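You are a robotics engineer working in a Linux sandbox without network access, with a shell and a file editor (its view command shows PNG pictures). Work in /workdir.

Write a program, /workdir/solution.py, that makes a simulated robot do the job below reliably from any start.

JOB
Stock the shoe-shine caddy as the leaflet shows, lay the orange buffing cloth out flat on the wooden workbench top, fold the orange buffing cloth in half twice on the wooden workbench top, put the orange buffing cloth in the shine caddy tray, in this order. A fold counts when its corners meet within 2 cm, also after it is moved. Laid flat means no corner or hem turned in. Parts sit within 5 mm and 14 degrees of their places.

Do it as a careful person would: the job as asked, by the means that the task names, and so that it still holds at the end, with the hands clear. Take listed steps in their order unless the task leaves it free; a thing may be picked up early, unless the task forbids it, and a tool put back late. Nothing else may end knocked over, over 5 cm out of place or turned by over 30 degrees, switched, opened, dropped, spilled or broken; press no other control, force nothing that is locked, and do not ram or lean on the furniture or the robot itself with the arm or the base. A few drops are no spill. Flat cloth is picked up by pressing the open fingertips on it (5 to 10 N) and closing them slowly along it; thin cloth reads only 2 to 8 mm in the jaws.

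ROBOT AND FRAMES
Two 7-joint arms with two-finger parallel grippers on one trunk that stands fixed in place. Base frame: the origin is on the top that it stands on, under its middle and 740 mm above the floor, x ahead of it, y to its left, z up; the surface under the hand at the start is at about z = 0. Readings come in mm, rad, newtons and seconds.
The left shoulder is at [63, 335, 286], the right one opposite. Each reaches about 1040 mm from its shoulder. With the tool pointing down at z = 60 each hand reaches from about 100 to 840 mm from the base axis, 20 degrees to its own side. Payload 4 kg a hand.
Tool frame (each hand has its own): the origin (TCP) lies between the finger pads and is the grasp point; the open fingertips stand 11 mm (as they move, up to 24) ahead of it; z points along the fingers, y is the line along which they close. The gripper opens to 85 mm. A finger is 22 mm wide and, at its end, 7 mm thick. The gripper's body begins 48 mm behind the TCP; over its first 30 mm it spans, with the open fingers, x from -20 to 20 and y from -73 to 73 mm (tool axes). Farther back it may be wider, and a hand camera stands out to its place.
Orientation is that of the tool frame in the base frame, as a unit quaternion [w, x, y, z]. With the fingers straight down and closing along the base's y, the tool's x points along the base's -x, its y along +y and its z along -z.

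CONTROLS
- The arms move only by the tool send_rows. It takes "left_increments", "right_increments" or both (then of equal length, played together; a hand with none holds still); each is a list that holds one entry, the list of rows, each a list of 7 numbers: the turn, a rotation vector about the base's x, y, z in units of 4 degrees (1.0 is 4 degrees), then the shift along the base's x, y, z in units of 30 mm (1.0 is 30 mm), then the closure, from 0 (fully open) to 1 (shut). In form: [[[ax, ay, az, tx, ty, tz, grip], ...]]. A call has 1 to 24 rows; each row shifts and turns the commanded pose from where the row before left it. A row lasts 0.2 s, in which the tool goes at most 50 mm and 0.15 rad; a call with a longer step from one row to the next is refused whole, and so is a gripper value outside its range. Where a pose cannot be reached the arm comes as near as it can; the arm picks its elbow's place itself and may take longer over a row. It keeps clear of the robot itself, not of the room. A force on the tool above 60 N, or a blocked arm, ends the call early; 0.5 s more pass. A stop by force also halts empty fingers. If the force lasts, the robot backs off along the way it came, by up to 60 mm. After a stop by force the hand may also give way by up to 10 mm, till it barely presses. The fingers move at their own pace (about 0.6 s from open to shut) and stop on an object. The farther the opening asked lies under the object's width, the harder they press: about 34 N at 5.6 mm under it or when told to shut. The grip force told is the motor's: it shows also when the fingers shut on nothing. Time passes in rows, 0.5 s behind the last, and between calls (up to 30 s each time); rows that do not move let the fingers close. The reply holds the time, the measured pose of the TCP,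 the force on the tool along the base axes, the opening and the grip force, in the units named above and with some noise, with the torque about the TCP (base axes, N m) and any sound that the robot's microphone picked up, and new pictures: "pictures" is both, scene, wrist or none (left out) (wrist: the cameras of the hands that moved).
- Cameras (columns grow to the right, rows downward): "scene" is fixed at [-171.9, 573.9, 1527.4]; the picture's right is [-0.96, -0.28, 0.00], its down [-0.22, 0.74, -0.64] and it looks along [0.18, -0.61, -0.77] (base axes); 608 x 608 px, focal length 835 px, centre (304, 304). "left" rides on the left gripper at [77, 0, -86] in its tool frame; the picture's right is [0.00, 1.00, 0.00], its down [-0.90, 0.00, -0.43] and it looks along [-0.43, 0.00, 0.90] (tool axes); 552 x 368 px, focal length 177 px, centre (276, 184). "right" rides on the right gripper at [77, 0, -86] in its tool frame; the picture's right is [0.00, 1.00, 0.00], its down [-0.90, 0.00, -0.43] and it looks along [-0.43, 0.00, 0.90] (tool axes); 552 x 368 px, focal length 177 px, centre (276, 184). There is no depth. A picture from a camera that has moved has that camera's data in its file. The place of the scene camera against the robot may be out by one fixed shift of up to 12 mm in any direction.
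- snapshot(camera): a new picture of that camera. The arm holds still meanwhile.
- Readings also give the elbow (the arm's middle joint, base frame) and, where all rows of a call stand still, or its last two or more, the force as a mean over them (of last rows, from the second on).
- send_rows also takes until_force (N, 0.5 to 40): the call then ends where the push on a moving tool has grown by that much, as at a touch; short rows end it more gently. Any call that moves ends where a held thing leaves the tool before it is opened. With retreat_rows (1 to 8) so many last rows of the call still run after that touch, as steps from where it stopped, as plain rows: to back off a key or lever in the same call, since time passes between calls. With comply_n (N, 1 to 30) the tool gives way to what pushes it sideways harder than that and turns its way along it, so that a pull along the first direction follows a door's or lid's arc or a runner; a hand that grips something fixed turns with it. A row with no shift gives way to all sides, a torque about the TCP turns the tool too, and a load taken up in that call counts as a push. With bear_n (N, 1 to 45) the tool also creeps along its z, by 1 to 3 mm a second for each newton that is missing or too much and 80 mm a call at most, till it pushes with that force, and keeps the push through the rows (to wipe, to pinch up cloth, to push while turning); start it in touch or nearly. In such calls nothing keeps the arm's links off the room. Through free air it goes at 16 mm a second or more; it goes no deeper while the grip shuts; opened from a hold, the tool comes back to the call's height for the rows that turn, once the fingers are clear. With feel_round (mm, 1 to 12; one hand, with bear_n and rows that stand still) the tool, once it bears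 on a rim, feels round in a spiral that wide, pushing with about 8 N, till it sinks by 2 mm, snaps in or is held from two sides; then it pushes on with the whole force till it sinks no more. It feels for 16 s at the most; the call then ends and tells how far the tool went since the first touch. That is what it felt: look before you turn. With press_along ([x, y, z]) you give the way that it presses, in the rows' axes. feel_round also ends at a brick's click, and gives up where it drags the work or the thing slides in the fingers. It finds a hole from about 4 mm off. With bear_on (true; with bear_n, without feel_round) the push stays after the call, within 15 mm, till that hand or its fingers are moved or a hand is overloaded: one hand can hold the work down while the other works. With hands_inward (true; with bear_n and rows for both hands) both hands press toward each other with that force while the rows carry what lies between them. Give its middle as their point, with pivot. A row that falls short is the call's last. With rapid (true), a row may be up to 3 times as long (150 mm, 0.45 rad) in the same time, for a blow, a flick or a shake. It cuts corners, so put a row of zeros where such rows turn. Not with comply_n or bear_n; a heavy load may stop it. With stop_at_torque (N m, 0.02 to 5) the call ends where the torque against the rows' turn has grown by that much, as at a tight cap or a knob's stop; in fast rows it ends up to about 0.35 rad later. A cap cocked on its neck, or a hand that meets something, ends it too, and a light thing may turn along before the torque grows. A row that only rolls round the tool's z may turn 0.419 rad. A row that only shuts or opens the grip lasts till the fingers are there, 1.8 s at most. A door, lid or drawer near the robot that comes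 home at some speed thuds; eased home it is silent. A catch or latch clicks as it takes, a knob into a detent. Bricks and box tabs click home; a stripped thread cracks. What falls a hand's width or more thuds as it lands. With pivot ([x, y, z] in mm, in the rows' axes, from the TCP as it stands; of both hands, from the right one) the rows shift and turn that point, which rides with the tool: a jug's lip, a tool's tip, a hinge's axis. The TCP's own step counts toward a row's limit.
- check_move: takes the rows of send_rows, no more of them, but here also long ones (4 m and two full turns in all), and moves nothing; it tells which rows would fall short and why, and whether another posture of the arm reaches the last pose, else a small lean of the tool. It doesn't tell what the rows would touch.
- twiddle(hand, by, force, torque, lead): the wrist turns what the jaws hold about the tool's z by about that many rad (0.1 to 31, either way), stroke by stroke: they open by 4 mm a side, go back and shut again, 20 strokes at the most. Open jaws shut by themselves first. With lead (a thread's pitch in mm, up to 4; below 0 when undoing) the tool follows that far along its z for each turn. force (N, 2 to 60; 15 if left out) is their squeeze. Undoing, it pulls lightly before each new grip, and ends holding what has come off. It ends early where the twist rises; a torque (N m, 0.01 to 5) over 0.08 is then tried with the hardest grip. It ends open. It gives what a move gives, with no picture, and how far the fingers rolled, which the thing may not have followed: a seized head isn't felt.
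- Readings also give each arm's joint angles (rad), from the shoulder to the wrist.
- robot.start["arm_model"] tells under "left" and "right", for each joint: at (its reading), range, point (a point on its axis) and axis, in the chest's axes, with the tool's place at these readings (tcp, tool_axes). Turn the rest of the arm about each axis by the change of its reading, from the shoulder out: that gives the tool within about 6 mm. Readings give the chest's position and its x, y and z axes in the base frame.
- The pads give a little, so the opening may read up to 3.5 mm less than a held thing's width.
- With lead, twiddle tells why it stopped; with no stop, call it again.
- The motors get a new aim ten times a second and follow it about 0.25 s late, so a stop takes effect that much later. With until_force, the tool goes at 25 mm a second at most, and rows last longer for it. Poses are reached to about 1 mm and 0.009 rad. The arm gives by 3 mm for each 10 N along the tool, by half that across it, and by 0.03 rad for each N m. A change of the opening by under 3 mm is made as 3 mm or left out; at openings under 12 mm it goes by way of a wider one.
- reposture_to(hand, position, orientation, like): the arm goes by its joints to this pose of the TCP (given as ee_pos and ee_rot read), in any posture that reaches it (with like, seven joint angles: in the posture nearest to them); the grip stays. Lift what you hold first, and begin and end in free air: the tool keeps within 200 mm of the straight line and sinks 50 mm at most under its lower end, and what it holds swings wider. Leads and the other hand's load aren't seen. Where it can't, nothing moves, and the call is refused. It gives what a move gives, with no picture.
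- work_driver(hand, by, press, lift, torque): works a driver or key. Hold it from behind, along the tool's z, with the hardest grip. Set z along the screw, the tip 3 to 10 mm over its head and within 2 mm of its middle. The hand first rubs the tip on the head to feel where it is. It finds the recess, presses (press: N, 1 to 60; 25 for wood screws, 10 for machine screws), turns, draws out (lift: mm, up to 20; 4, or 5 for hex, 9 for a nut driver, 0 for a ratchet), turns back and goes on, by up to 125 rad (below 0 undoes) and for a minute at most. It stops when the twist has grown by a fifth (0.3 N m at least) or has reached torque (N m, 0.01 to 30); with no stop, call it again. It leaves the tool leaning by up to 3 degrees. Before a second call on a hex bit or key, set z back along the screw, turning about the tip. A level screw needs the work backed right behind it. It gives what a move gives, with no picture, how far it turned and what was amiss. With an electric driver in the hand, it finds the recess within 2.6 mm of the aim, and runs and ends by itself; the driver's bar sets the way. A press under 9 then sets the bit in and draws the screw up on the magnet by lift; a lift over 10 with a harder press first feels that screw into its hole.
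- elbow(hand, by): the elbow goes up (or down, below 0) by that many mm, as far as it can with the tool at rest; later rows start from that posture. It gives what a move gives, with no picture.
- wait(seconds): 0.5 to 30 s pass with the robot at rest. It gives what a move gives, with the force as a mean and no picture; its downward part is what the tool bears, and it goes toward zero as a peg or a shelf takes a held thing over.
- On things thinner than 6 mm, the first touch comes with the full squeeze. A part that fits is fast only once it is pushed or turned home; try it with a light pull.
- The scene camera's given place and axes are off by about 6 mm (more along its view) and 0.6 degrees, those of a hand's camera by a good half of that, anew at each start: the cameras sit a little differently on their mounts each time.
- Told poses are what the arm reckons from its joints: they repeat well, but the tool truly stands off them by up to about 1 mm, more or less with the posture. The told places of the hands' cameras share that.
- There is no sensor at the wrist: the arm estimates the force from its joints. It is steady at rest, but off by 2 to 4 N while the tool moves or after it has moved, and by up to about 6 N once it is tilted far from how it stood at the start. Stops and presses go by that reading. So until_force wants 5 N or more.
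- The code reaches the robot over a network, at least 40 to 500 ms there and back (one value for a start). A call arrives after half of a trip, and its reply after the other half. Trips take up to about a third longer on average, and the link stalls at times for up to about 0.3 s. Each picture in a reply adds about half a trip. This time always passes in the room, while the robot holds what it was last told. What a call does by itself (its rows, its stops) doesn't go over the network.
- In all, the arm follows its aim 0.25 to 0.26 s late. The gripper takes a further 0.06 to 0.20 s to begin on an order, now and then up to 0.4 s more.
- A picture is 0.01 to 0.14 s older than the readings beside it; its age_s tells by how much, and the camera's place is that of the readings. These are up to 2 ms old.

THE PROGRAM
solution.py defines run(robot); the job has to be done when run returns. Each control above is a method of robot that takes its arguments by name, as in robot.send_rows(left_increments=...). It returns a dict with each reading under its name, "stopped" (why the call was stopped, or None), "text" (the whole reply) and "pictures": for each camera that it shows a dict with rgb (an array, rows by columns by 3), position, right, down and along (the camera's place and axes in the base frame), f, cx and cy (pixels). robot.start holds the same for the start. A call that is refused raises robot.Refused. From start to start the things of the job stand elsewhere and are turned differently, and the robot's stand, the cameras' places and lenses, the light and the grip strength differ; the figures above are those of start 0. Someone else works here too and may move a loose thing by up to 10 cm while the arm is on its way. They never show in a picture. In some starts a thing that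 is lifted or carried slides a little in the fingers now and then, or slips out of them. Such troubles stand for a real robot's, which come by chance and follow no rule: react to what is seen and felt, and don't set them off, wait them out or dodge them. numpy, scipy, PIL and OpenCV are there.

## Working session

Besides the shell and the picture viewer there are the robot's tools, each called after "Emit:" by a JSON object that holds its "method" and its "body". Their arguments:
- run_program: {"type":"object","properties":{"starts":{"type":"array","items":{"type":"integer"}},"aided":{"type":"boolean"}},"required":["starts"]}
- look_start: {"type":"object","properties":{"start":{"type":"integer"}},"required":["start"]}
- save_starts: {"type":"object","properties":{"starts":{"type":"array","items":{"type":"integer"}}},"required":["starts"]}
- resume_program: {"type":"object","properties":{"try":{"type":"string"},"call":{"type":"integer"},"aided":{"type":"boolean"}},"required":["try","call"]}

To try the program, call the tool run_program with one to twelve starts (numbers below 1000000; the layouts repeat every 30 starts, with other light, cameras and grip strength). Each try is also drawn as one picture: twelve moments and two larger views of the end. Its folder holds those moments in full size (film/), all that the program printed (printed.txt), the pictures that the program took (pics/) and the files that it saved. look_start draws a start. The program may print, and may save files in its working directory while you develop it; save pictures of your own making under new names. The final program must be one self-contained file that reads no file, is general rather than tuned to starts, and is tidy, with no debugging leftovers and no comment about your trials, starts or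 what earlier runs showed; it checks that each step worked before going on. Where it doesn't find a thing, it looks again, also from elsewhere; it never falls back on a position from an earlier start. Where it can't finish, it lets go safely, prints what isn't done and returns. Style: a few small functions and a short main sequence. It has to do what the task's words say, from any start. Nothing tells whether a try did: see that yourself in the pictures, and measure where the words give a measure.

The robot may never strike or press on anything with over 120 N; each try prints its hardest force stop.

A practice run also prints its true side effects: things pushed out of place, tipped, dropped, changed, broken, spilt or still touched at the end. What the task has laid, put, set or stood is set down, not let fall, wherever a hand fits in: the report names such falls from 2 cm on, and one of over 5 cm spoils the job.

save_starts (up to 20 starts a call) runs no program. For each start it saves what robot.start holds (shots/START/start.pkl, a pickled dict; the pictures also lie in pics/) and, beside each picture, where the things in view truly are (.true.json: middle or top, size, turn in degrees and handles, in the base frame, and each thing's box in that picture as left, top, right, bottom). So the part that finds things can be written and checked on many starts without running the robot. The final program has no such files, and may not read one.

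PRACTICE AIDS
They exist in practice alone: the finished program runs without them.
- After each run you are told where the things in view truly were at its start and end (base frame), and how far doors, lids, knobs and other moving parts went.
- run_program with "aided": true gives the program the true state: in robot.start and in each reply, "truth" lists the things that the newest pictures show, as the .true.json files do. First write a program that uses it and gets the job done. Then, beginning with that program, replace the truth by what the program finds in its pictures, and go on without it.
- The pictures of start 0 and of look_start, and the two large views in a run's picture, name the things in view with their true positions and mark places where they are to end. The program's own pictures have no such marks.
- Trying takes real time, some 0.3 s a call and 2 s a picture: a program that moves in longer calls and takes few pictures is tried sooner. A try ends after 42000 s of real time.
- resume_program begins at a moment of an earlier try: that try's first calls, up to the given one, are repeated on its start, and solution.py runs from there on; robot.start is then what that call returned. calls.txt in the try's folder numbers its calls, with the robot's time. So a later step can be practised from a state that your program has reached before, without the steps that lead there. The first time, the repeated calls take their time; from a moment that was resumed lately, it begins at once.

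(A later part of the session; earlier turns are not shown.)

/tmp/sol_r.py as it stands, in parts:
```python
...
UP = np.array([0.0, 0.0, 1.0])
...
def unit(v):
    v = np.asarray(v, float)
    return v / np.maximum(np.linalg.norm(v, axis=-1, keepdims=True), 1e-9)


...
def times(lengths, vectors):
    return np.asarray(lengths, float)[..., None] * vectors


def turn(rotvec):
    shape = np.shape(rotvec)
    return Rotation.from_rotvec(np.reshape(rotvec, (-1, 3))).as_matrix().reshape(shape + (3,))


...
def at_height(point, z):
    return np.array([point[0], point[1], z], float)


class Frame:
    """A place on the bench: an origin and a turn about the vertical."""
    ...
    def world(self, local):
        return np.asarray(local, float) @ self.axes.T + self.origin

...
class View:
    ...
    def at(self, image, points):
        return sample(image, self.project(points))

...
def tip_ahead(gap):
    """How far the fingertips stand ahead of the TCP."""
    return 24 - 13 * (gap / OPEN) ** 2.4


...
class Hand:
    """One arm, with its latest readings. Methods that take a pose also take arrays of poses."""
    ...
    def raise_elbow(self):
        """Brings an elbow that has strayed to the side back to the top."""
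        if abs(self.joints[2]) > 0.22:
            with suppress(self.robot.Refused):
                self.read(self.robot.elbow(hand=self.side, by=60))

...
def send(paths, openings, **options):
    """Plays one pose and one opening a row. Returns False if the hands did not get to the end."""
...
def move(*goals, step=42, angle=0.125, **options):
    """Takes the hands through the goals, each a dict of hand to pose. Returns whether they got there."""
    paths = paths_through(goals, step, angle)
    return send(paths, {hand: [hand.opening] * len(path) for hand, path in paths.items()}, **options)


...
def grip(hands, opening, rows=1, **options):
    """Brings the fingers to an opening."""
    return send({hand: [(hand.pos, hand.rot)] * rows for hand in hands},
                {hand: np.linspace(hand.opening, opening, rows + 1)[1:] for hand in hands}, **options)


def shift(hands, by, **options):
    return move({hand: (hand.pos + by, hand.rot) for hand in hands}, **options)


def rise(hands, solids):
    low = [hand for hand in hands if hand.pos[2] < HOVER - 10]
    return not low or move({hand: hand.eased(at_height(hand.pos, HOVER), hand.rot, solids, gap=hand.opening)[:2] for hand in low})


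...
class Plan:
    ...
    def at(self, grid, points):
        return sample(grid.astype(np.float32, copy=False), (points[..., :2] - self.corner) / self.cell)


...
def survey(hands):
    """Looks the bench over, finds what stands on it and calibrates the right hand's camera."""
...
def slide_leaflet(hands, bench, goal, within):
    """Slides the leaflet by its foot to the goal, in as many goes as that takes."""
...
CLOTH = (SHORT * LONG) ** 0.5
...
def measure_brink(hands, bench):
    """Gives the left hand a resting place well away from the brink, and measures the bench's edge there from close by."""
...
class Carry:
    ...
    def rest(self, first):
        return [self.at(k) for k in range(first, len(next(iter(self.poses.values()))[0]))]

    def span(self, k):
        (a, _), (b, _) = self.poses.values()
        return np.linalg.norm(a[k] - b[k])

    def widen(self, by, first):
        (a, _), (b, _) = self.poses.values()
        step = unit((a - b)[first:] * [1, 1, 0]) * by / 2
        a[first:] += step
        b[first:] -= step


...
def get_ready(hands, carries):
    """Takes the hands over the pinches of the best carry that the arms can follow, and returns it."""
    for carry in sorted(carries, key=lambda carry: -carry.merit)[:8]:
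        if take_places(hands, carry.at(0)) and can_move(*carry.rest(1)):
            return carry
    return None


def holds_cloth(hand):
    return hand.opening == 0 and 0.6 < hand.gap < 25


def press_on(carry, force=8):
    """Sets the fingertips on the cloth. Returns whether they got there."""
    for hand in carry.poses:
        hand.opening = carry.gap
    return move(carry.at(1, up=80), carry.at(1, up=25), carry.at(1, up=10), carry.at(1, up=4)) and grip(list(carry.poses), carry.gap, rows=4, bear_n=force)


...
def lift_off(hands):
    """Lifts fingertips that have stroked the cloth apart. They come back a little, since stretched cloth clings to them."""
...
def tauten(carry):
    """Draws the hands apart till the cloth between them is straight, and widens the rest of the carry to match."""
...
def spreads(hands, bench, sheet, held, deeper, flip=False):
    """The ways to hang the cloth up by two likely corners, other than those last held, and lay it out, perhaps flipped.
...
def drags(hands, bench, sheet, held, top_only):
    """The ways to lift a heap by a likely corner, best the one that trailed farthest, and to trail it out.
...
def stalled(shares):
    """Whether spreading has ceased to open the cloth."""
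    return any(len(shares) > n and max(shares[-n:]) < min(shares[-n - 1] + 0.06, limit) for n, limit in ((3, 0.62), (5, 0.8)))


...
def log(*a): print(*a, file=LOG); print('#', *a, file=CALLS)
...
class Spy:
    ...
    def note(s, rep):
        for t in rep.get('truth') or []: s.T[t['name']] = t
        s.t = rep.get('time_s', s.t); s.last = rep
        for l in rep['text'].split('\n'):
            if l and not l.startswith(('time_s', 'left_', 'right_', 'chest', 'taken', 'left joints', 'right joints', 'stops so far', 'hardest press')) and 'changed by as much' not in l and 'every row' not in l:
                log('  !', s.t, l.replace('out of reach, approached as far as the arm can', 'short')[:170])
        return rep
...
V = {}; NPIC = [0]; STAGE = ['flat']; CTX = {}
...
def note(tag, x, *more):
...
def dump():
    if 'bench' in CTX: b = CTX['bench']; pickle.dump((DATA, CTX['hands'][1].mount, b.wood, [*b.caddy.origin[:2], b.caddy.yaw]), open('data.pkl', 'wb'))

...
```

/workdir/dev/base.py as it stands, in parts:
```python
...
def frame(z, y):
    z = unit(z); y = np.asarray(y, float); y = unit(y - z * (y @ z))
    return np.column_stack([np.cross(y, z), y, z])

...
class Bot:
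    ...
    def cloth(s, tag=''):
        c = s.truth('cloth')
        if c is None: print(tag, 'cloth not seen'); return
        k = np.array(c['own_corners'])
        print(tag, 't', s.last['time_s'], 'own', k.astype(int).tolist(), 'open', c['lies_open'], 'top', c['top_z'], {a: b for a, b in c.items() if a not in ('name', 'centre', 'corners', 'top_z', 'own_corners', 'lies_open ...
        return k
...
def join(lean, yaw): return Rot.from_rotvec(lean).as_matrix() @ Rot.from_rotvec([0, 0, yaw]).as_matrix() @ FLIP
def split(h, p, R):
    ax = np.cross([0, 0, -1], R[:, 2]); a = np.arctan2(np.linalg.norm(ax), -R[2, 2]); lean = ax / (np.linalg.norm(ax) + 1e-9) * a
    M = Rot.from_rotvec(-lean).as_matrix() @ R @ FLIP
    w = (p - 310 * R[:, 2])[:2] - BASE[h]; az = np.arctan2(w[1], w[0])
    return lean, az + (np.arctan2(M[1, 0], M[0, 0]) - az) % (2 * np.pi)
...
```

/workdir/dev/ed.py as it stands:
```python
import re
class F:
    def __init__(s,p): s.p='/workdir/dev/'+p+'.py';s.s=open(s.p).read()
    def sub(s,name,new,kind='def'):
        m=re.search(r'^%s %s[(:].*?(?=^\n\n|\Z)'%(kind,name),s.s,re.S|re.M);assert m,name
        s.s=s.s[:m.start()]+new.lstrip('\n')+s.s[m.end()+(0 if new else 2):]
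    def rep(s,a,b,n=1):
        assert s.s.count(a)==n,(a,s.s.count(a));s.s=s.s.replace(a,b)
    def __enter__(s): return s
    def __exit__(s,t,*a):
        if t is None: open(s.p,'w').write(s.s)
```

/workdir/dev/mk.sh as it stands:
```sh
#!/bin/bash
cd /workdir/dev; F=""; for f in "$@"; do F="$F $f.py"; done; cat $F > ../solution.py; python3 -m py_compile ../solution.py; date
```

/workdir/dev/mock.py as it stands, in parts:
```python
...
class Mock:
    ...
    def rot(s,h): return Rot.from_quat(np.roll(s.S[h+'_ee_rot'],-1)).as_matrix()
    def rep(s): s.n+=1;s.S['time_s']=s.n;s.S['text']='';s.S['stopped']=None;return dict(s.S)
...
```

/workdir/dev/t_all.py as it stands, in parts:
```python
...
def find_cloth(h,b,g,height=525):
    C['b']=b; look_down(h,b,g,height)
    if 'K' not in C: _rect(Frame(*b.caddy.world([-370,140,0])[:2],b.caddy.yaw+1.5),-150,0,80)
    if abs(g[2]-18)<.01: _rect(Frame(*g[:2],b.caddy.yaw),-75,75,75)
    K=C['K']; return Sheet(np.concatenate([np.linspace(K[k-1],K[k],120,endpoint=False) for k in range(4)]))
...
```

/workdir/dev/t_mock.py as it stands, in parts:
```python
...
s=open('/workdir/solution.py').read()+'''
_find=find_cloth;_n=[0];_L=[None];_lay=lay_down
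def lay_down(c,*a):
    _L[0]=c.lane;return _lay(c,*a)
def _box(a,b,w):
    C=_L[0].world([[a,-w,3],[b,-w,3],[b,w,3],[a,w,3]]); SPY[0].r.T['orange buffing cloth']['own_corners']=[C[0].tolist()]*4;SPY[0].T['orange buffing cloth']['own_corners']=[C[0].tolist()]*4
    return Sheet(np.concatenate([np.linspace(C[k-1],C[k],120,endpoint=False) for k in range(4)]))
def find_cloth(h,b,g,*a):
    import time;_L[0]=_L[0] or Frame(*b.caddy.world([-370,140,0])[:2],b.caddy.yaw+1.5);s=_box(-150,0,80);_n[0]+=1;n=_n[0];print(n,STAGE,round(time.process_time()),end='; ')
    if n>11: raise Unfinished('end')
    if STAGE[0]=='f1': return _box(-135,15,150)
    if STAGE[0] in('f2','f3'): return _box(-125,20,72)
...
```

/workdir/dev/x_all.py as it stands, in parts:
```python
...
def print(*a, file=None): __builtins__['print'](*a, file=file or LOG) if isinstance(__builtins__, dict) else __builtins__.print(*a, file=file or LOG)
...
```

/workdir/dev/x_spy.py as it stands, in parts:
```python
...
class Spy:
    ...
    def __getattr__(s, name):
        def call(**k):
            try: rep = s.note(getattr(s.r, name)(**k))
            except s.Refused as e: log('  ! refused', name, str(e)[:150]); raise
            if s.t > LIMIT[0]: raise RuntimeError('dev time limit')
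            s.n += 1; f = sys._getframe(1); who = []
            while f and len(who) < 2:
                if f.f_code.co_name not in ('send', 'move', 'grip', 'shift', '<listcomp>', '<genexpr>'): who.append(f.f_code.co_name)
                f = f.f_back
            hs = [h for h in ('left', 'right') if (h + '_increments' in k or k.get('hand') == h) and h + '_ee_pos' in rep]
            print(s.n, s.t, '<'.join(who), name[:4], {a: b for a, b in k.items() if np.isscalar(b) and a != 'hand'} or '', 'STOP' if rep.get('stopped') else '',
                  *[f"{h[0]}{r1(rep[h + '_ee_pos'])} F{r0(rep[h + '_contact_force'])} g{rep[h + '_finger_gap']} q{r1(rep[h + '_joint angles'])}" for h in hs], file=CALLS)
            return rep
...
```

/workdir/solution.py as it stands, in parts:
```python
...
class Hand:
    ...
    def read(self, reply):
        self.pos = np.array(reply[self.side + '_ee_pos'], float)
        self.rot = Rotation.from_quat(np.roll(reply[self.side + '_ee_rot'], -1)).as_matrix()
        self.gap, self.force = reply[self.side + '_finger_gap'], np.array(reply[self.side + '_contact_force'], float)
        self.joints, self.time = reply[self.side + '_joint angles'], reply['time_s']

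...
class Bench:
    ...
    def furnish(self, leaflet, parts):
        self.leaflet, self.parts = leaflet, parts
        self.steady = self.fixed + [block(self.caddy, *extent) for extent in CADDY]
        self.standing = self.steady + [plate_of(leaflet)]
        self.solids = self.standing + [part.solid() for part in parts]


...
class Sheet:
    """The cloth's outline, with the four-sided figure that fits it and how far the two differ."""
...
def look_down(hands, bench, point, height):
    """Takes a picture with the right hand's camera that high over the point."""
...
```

View /workdir/view/tt.png

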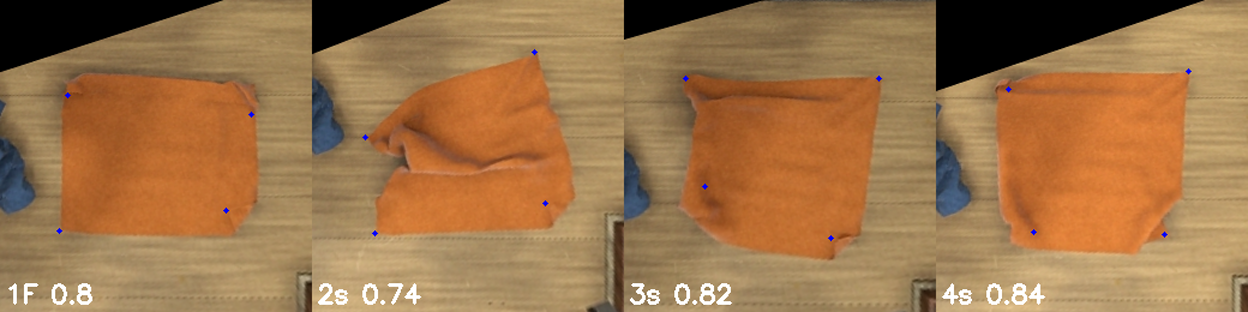

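```bash
cd /workdir/dev; python3 - <<'E'
from ed import F
with F('p5_cloth') as f:
    f.sub('stroke','''
def stroke(carry, opening, force, roll=0 * UP, onward=0 * UP, outward=0):
    """Opens or shuts fingers that press on the cloth.

    Meanwhile a hand may roll about the fingertip that stays put, or two hands may go onward and away from each other.
    """
    paths, gaps, middle = {}, {}, np.mean([hand.pos for hand in carry.poses], axis=0)
    for hand, still in carry.still.items():
        shares = np.linspace(0, 1, int(abs(opening - hand.opening) / 6) + 2)[1:]
        gaps[hand] = hand.opening + shares * (opening - hand.opening)
        aside = times(shares, still * (hand.opening - opening) / 2 * hand.rot[:, 1] + onward + outward * unit(at_height(hand.pos - middle, 0)))
        ahead = times(np.maximum(tip_ahead(hand.opening) - tip_ahead(gaps[hand]), 0), hand.rot[:, 2])
        pivot = hand.pos + hand.rot @ [0, -still * hand.opening / 2, tip_ahead(hand.opening)]
        paths[hand] = [(pivot + by @ (pos - pivot), by @ hand.rot) for pos, by in zip(hand.pos + aside + ahead, turn(times(shares, roll)))]
    return send(paths, gaps, bear_n=force)
''')
E
cat > x_exp.py <<'E'

def choose(*a): return a[CTX['rng'].integers(len(a))]
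def vary(): V.update(path=choose('now', 'flat'), rel=choose('n', 'd', 'b'), pin=choose(0, 17), slant=choose(0.25, 0.785, 1.3))
_trailing, _lanes_on, _corner_pinches = trailing, lanes_on, corner_pinches
def trailing(hang, drop, roll=0.0):
    W = _trailing(hang, drop, roll) if V['path'] == 'now' else np.array([[-400, 303, 0], [-170, 208, 0], [-75, 110, 0], [-20, 30, 0], [0, 14, 0.]])
    if V['rel'] == 'b': W[2, 0] += 15; W[3:] = [[4, 50, 0], [-10, 14, 0]]
    return W
def lanes_on(bench, ahead, turns, shifts=(0, -50, 50)):
    return _lanes_on(bench, 160, turns, (0, -25, 25, -50, 50)) if ahead == 130 and V['path'] == 'flat' else _lanes_on(bench, ahead, turns, shifts)
def corner_pinches(*a):
    P = _corner_pinches(*a)
    for p in P: p.slant = V['slant']
    return P
def lay_down(carry):
    hands = list(carry.poses)
    if press_on(carry):
        stroke(carry, 0, 8, outward=-V['pin'] * carry.taut); shift(carry.poses, UP * 15, step=10)
    note('carry', carry)
    if carry.taut: carry.widen(min(carry.span(1) - 2 * V['pin'], 230) - carry.span(5), 2 if V['pin'] else 3)
    done = all(holds_cloth(hand) for hand in hands) and move(*carry.rest(2)[:4], step=28)
    for hand in hands * done: hand.raise_elbow()
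    if done and carry.taut: tauten(carry)
    done = done and move(*[carry.at(5)] * 6)
    note('hang', carry)
    done = done and move(*carry.rest(6), step=16)
    if not done and any(holds_cloth(hand) and hand.pos[2] > 70 for hand in hands): move(*carry.rest(2)[-2:], step=24)
    note('laid', carry)
    on, out = dict(n=(0, 0), d=(20, 17), b=(34, 17))[V['rel'] if carry.taut else 'n']
    if done and carry.pressed and move(carry.at(-1, up=-6)) and grip(hands, 0, rows=4, bear_n=6) and stroke(carry, carry.gap + 8, 6, onward=on * carry.lane.axes[:, 0], outward=out): lift_off(hands)
    else: grip(hands, 36, 3); shift(hands, UP * 36, step=12)
    note('open', carry)
    return done
def loop(hands, bench, sheet):
    held, shares, heaps, slips = [], [], 0, 0
    while True:
        shares, heaps, deeper = shares + [sheet.share], (heaps + 1) * (sheet.share < 0.28), 7 * (slips % 3); carry = None
        if not heaps and not stalled(shares):
            carry = get_ready(hands, spreads(hands, bench, sheet, held, deeper))
            if not carry: log('none for', V); V.update(path='now', slant=0.785); carry = get_ready(hands, spreads(hands, bench, sheet, held, deeper))
        if not carry: carry, shares = get_ready(hands, drags(hands, bench, sheet, held, top_only=heaps % 5 > 2 or stalled(shares))), []
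        done = lay_down(carry); held = [pos for pos, _ in carry.at(-1 if done else 1).values()]; rise(hands, bench.solids)
        sheet = find_cloth(hands, bench, carry.lane.world([-CLOTH / 2, 0, 0]) if done else sheet.middle); log('  V', *V.values())
        note('flat', sheet, ('Fs'[carry.pressed] if carry.taut else 'dD'[carry.gap == 36]) + 'x' * (not done)); slips = (slips + 1) * (not done)
def run(robot):
    import traceback
    robot = Spy(robot); LIMIT[0] = 1200
    try:
        hands = [Hand(robot, side) for side in ('left', 'right')]; bench = survey(hands)
        CTX.update(hands=hands, bench=bench, rng=np.random.default_rng(abs(int(bench.leaflet.origin @ [10, 70, 0])))); vary()
        slide_leaflet(hands, bench, Frame(*bench.frame.world([170, 345, 0])[:2], bench.frame.yaw), 50); measure_brink(hands, bench)
        loop(hands, bench, find_cloth(hands, bench, bench.middle + 220 * bench.brink.axes[:, 0]))
    except Exception as e: log('TIME' if 'dev time' in str(e) else traceback.format_exc()[-700:])
    dump()
E
./mk.sh p0_head p1_view p2_arm p3_find p4_stock p4b_leaflet p5_cloth x_spy x_note x_exp; cat t_all.py mock.py
```

```text
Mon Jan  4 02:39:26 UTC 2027
# whole-run smoke test of solution.py with an ideal cloth: python3 t_all.py N [stock]
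import sys
s=open('/workdir/solution.py').read()+'''
import time,os,sys
C={'n':0}
def _rect(F,a,b,w): C['K']=F.world([[a,-w,3],[b,-w,3],[b,w,3],[a,w,3]])
_lay,_slide,_take,_stock=lay_down,slide,take_by_faces,stock
def lay_down(c,*a):
    r=_lay(c,*a); C['n']+=1; n=C['n']
    if c.size: _rect(c.lane,14-c.size[0],14,c.size[1]/2*(0.8 if not C.get('bad') else 1)); C['bad']=1; C['s']=c.size
    else: _rect(c.lane,*((-260,0,80) if n==1 else (-270,17,138) if n==2 else (-298,17,147)))
    return r
def slide(c):
    R=_slide(c); (h,(p,r)),=c.poses.items(); t=p+16*r[...,2]; C['K']=(C['K']-t[1]*[1,1,0])@R.T+t[-1]*[1,1,0]; return R
def take_by_faces(h,*a): _rect(C['b'].brink,25-C['s'][1],25-C['s'][1]/2,C['s'][0]/2); return _take(h,*a)
def find_cloth(h,b,g,height=525):
    C['b']=b; look_down(h,b,g,height)
    if 'K' not in C: _rect(Frame(*b.caddy.world([-370,140,0])[:2],b.caddy.yaw+1.5),-150,0,80)
    if abs(g[2]-18)<.01: _rect(Frame(*g[:2],b.caddy.yaw),-75,75,75)
    K=C['K']; return Sheet(np.concatenate([np.linspace(K[k-1],K[k],120,endpoint=False) for k in range(4)]))
_tip=tip_height
def tip_height(*a):
    _tip(*a); C['t']=C.get('t',0)+1; print('tip look',np.round(a[0][1].pos),np.round(a[0][1].rot[2,2],2)); return 20*(C['t']==2)
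def look_for_leaflet(h,b,g): b.furnish(g,b.parts)
def stock(h,b,k):
    if len(sys.argv)>2 and not C.get('st'):
        C['st']=1; os.environ['GAP']='53'
        try: _stock(h,b,k)
        finally: os.environ['GAP']='4'
    b.furnish(b.leaflet,[Part(k,b.caddy.world(k.well),UP) for k in KINDS])
'''
n=sys.argv[1]; open(f'/tmp/sol_t{n}.py','w').write(s)
exec(open('/workdir/dev/mock.py').read().replace('/workdir/solution.py',f'/tmp/sol_t{n}.py').replace('/tmp/mock','/tmp/mock'+n))
if 'class Spy' in s: print('\n'.join(l[:80] for l in open('log.txt').read().split('\n') if not l.startswith(('  wipe','  at','near','close','held',' plan','  down'))))
# smoke test: kinematic robot, pictures = stored picture warped over the bench plane
import sys,os,pickle,runpy,time,numpy as np,cv2
from scipy.spatial.transform import Rotation as Rot
sys.path.insert(0,'/workdir/dev');from rect import load
class Mock:
    class Refused(Exception):pass
    def __init__(s,n):
        s.start=pickle.load(open(f'/workdir/shots/{n}/start.pkl','rb'));s.D,s.T=load(n);s.start['truth']=list(s.T.values());s.S=dict(s.start);s.n=0
        s.cam={}
        for h in('left','right'):
            P=s.start['pictures'][h];R=s.rot(h);s.cam[h]={k:R.T@(P[k]-(np.array(s.S[h+'_ee_pos']) if k=='position' else 0)) for k in('position','right','down','along')}
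    def rot(s,h): return Rot.from_quat(np.roll(s.S[h+'_ee_rot'],-1)).as_matrix()
    def rep(s): s.n+=1;s.S['time_s']=s.n;s.S['text']='';s.S['stopped']=None;return dict(s.S)
    def send_rows(s,**k):
        for h in('left','right'):
            if h+'_increments' not in k: continue
            rows=k[h+'_increments'][0];assert 1<=len(rows)<=24
            import json;json.dumps(k)
            for r in rows:
                r=np.array(r);assert np.linalg.norm(r[3:6])*30<=50*(3 if k.get('rapid') else 1) and np.radians(np.linalg.norm(r[:3])*4)<=.15*(3 if k.get('rapid') else 1) and 0<=r[6]<=1,r
                s.S[h+'_ee_pos']=list(s.S[h+'_ee_pos']+r[3:6]*30);s.S[h+'_ee_rot']=list(np.roll(Rot.from_matrix(Rot.from_rotvec(np.radians(r[:3]*4)).as_matrix()@s.rot(h)).as_quat(),1))
                s.S[h+'_finger_gap']=max(85*(1-r[6]),float(os.environ.get('GAP',4)))
        return s.rep()
    def reposture_to(s,hand,position,orientation,like):
        import json;json.dumps([position,orientation,like])
        s.S[hand+'_ee_pos']=position;s.S[hand+'_ee_rot']=orientation;s.S[hand+'_joint angles']=like;return s.rep()
    def elbow(s,hand,by): return s.rep()
    def wait(s,seconds): return s.rep()
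    def check_move(s,**k): return {'text':'','stopped':None}
    def snapshot(s,camera):
        R=s.rot(camera);P=dict(s.start['pictures'][camera])
        for k,v in s.cam[camera].items(): P[k]=R@v+(np.array(s.S[camera+'_ee_pos']) if k=='position' else 0)
        d=min((d for d in s.D if d['side']==camera),key=lambda d:np.linalg.norm(d['pic']['position']-P['position']))['pic']
        I,J=np.meshgrid(np.arange(552),np.arange(368));ray=((I-275.5)/P['f'])[...,None]*P['right']+((J-183.5)/P['f'])[...,None]*P['down']+P['along']
        X=P['position']+ray*(-P['position'][2]/np.minimum(ray[...,2:],-1e-3))-d['position'];w=np.maximum(X@d['along'],1)
        P['rgb']=cv2.remap(d['rgb'],(275.5+d['f']*(X@d['right'])/w).astype('f4'),(183.5+d['f']*(X@d['down'])/w).astype('f4'),1,borderMode=cv2.BORDER_REPLICATE)
        return {'pictures':{camera:P},'text':'taken','stopped':None,'truth':list(s.T.values())}
os.makedirs('/tmp/mock',exist_ok=True);os.chdir('/tmp/mock');t=time.time()
m=Mock(int(sys.argv[1]));runpy.run_path('/workdir/solution.py')['run'](m);print('calls',m.n,'cpu',round(time.time()-t))
```

```bash
cd /workdir/dev; python3 - <<'E'
from ed import F
with F('x_exp') as f:
    f.rep("    hands = list(carry.poses)\n","    hands = list(carry.poses); pin = V['pin'] if carry.taut and carry.span(1) > 228 else 0\n")
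    f.rep("outward=-V['pin'] * carry.taut","outward=-pin")
    f.rep("carry.widen(min(carry.span(1) - 2 * V['pin'], 230) - carry.span(5), 2 if V['pin'] else 3)","carry.widen(-2 * pin, 2); carry.widen(min(230 - carry.span(5), 0), 3)")
E
./mk.sh p0_head p1_view p2_arm p3_find p4_stock p4b_leaflet p5_cloth x_spy x_note x_exp
cat > t_exp.py <<'E'
import sys
s=open('/workdir/solution.py').read().replace('LIMIT[0] = 1200','LIMIT[0] = 190')+'''
C={}
_lay=lay_down
def lay_down(c):
    r=_lay(c); C['K']=c.lane.world([[-280,-147,3],[35,-147,3],[35,147,3],[-280,147,3]]); return r
def find_cloth(h,b,g,height=525):
    look_down(h,b,g,height); K=C.setdefault('K',Frame(*b.middle[:2],b.caddy.yaw).world([[-150,-147,3],[150,-147,3],[150,147,3],[-150,147,3]]))
    return Sheet(np.concatenate([np.linspace(K[k-1],K[k],120,endpoint=False) for k in range(4)]))
def look_for_leaflet(h,b,g): b.furnish(g,b.parts)
'''
n=sys.argv[1]; open(f'/tmp/sol_t{n}.py','w').write(s)
exec(open('/workdir/dev/mock.py').read().replace('/workdir/solution.py',f'/tmp/sol_t{n}.py').replace('/tmp/mock','/tmp/mock'+n))
print('\n'.join(l[:100] for l in open('log.txt').read().split('\n') if 'share' not in l))
E
cd ..; (python3 dev/t_exp.py 1 > /tmp/o1 2>&1 &  python3 dev/t_exp.py 2 > /tmp/o2 2>&1; wait); cat /tmp/o1 /tmp/o2
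```

```text
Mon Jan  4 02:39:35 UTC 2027
calls 191 cpu 41
brink [-370.0, -203.5, 0.0] [1.0]
  carry t37 lr lane [-330, 422] 90 m 448 gaps [4.0, 4.0]
  V now d 17 0.25
  carry t58 rl lane [-330, 132] -90 m 425 gaps [4.0, 4.0]
  V flat d 0 0.25
  carry t79 lr lane [-330, 452] 90 m 448 gaps [4.0, 4.0]
  V flat b 0 1.3
  carry t100 rl lane [-330, 107] -90 m 437 gaps [4.0, 4.0]
  V flat b 0 0.25
  carry t120 lr lane [-330, 422] 90 m 446 gaps [4.0, 4.0]
  V now n 17 1.3
  carry t140 rl lane [-330, 132] -90 m 433 gaps [4.0, 4.0]
  V flat d 17 0.785
  carry t161 lr lane [-330, 452] 90 m 445 gaps [4.0, 4.0]
  V flat n 0 0.25
  carry t182 rl lane [-330, 132] -90 m 441 gaps [4.0, 4.0]
TIME

calls 191 cpu 37
brink [-242.0, -206.8, 0.0] [1.0]
  carry t37 lr lane [-328, 428] 90 m 452 gaps [4.0, 4.0]
  V now b 17 0.785
  carry t60 rl lane [-328, 168] -90 m 447 gaps [4.0, 4.0]
  V now n 17 0.785
  carry t83 lr lane [-328, 483] 90 m 436 gaps [4.0, 4.0]
  V flat b 0 1.3
  carry t106 rl lane [-328, 113] -90 m 448 gaps [4.0, 4.0]
  V flat b 0 0.785
  carry t128 lr lane [-328, 428] 90 m 453 gaps [4.0, 4.0]
  V now d 17 0.785
  carry t150 rl lane [-328, 138] -90 m 447 gaps [4.0, 4.0]
  V flat d 0 1.3
  carry t173 lr lane [-328, 483] 90 m 436 gaps [4.0, 4.0]
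  V flat b 0 1.3
TIME
```

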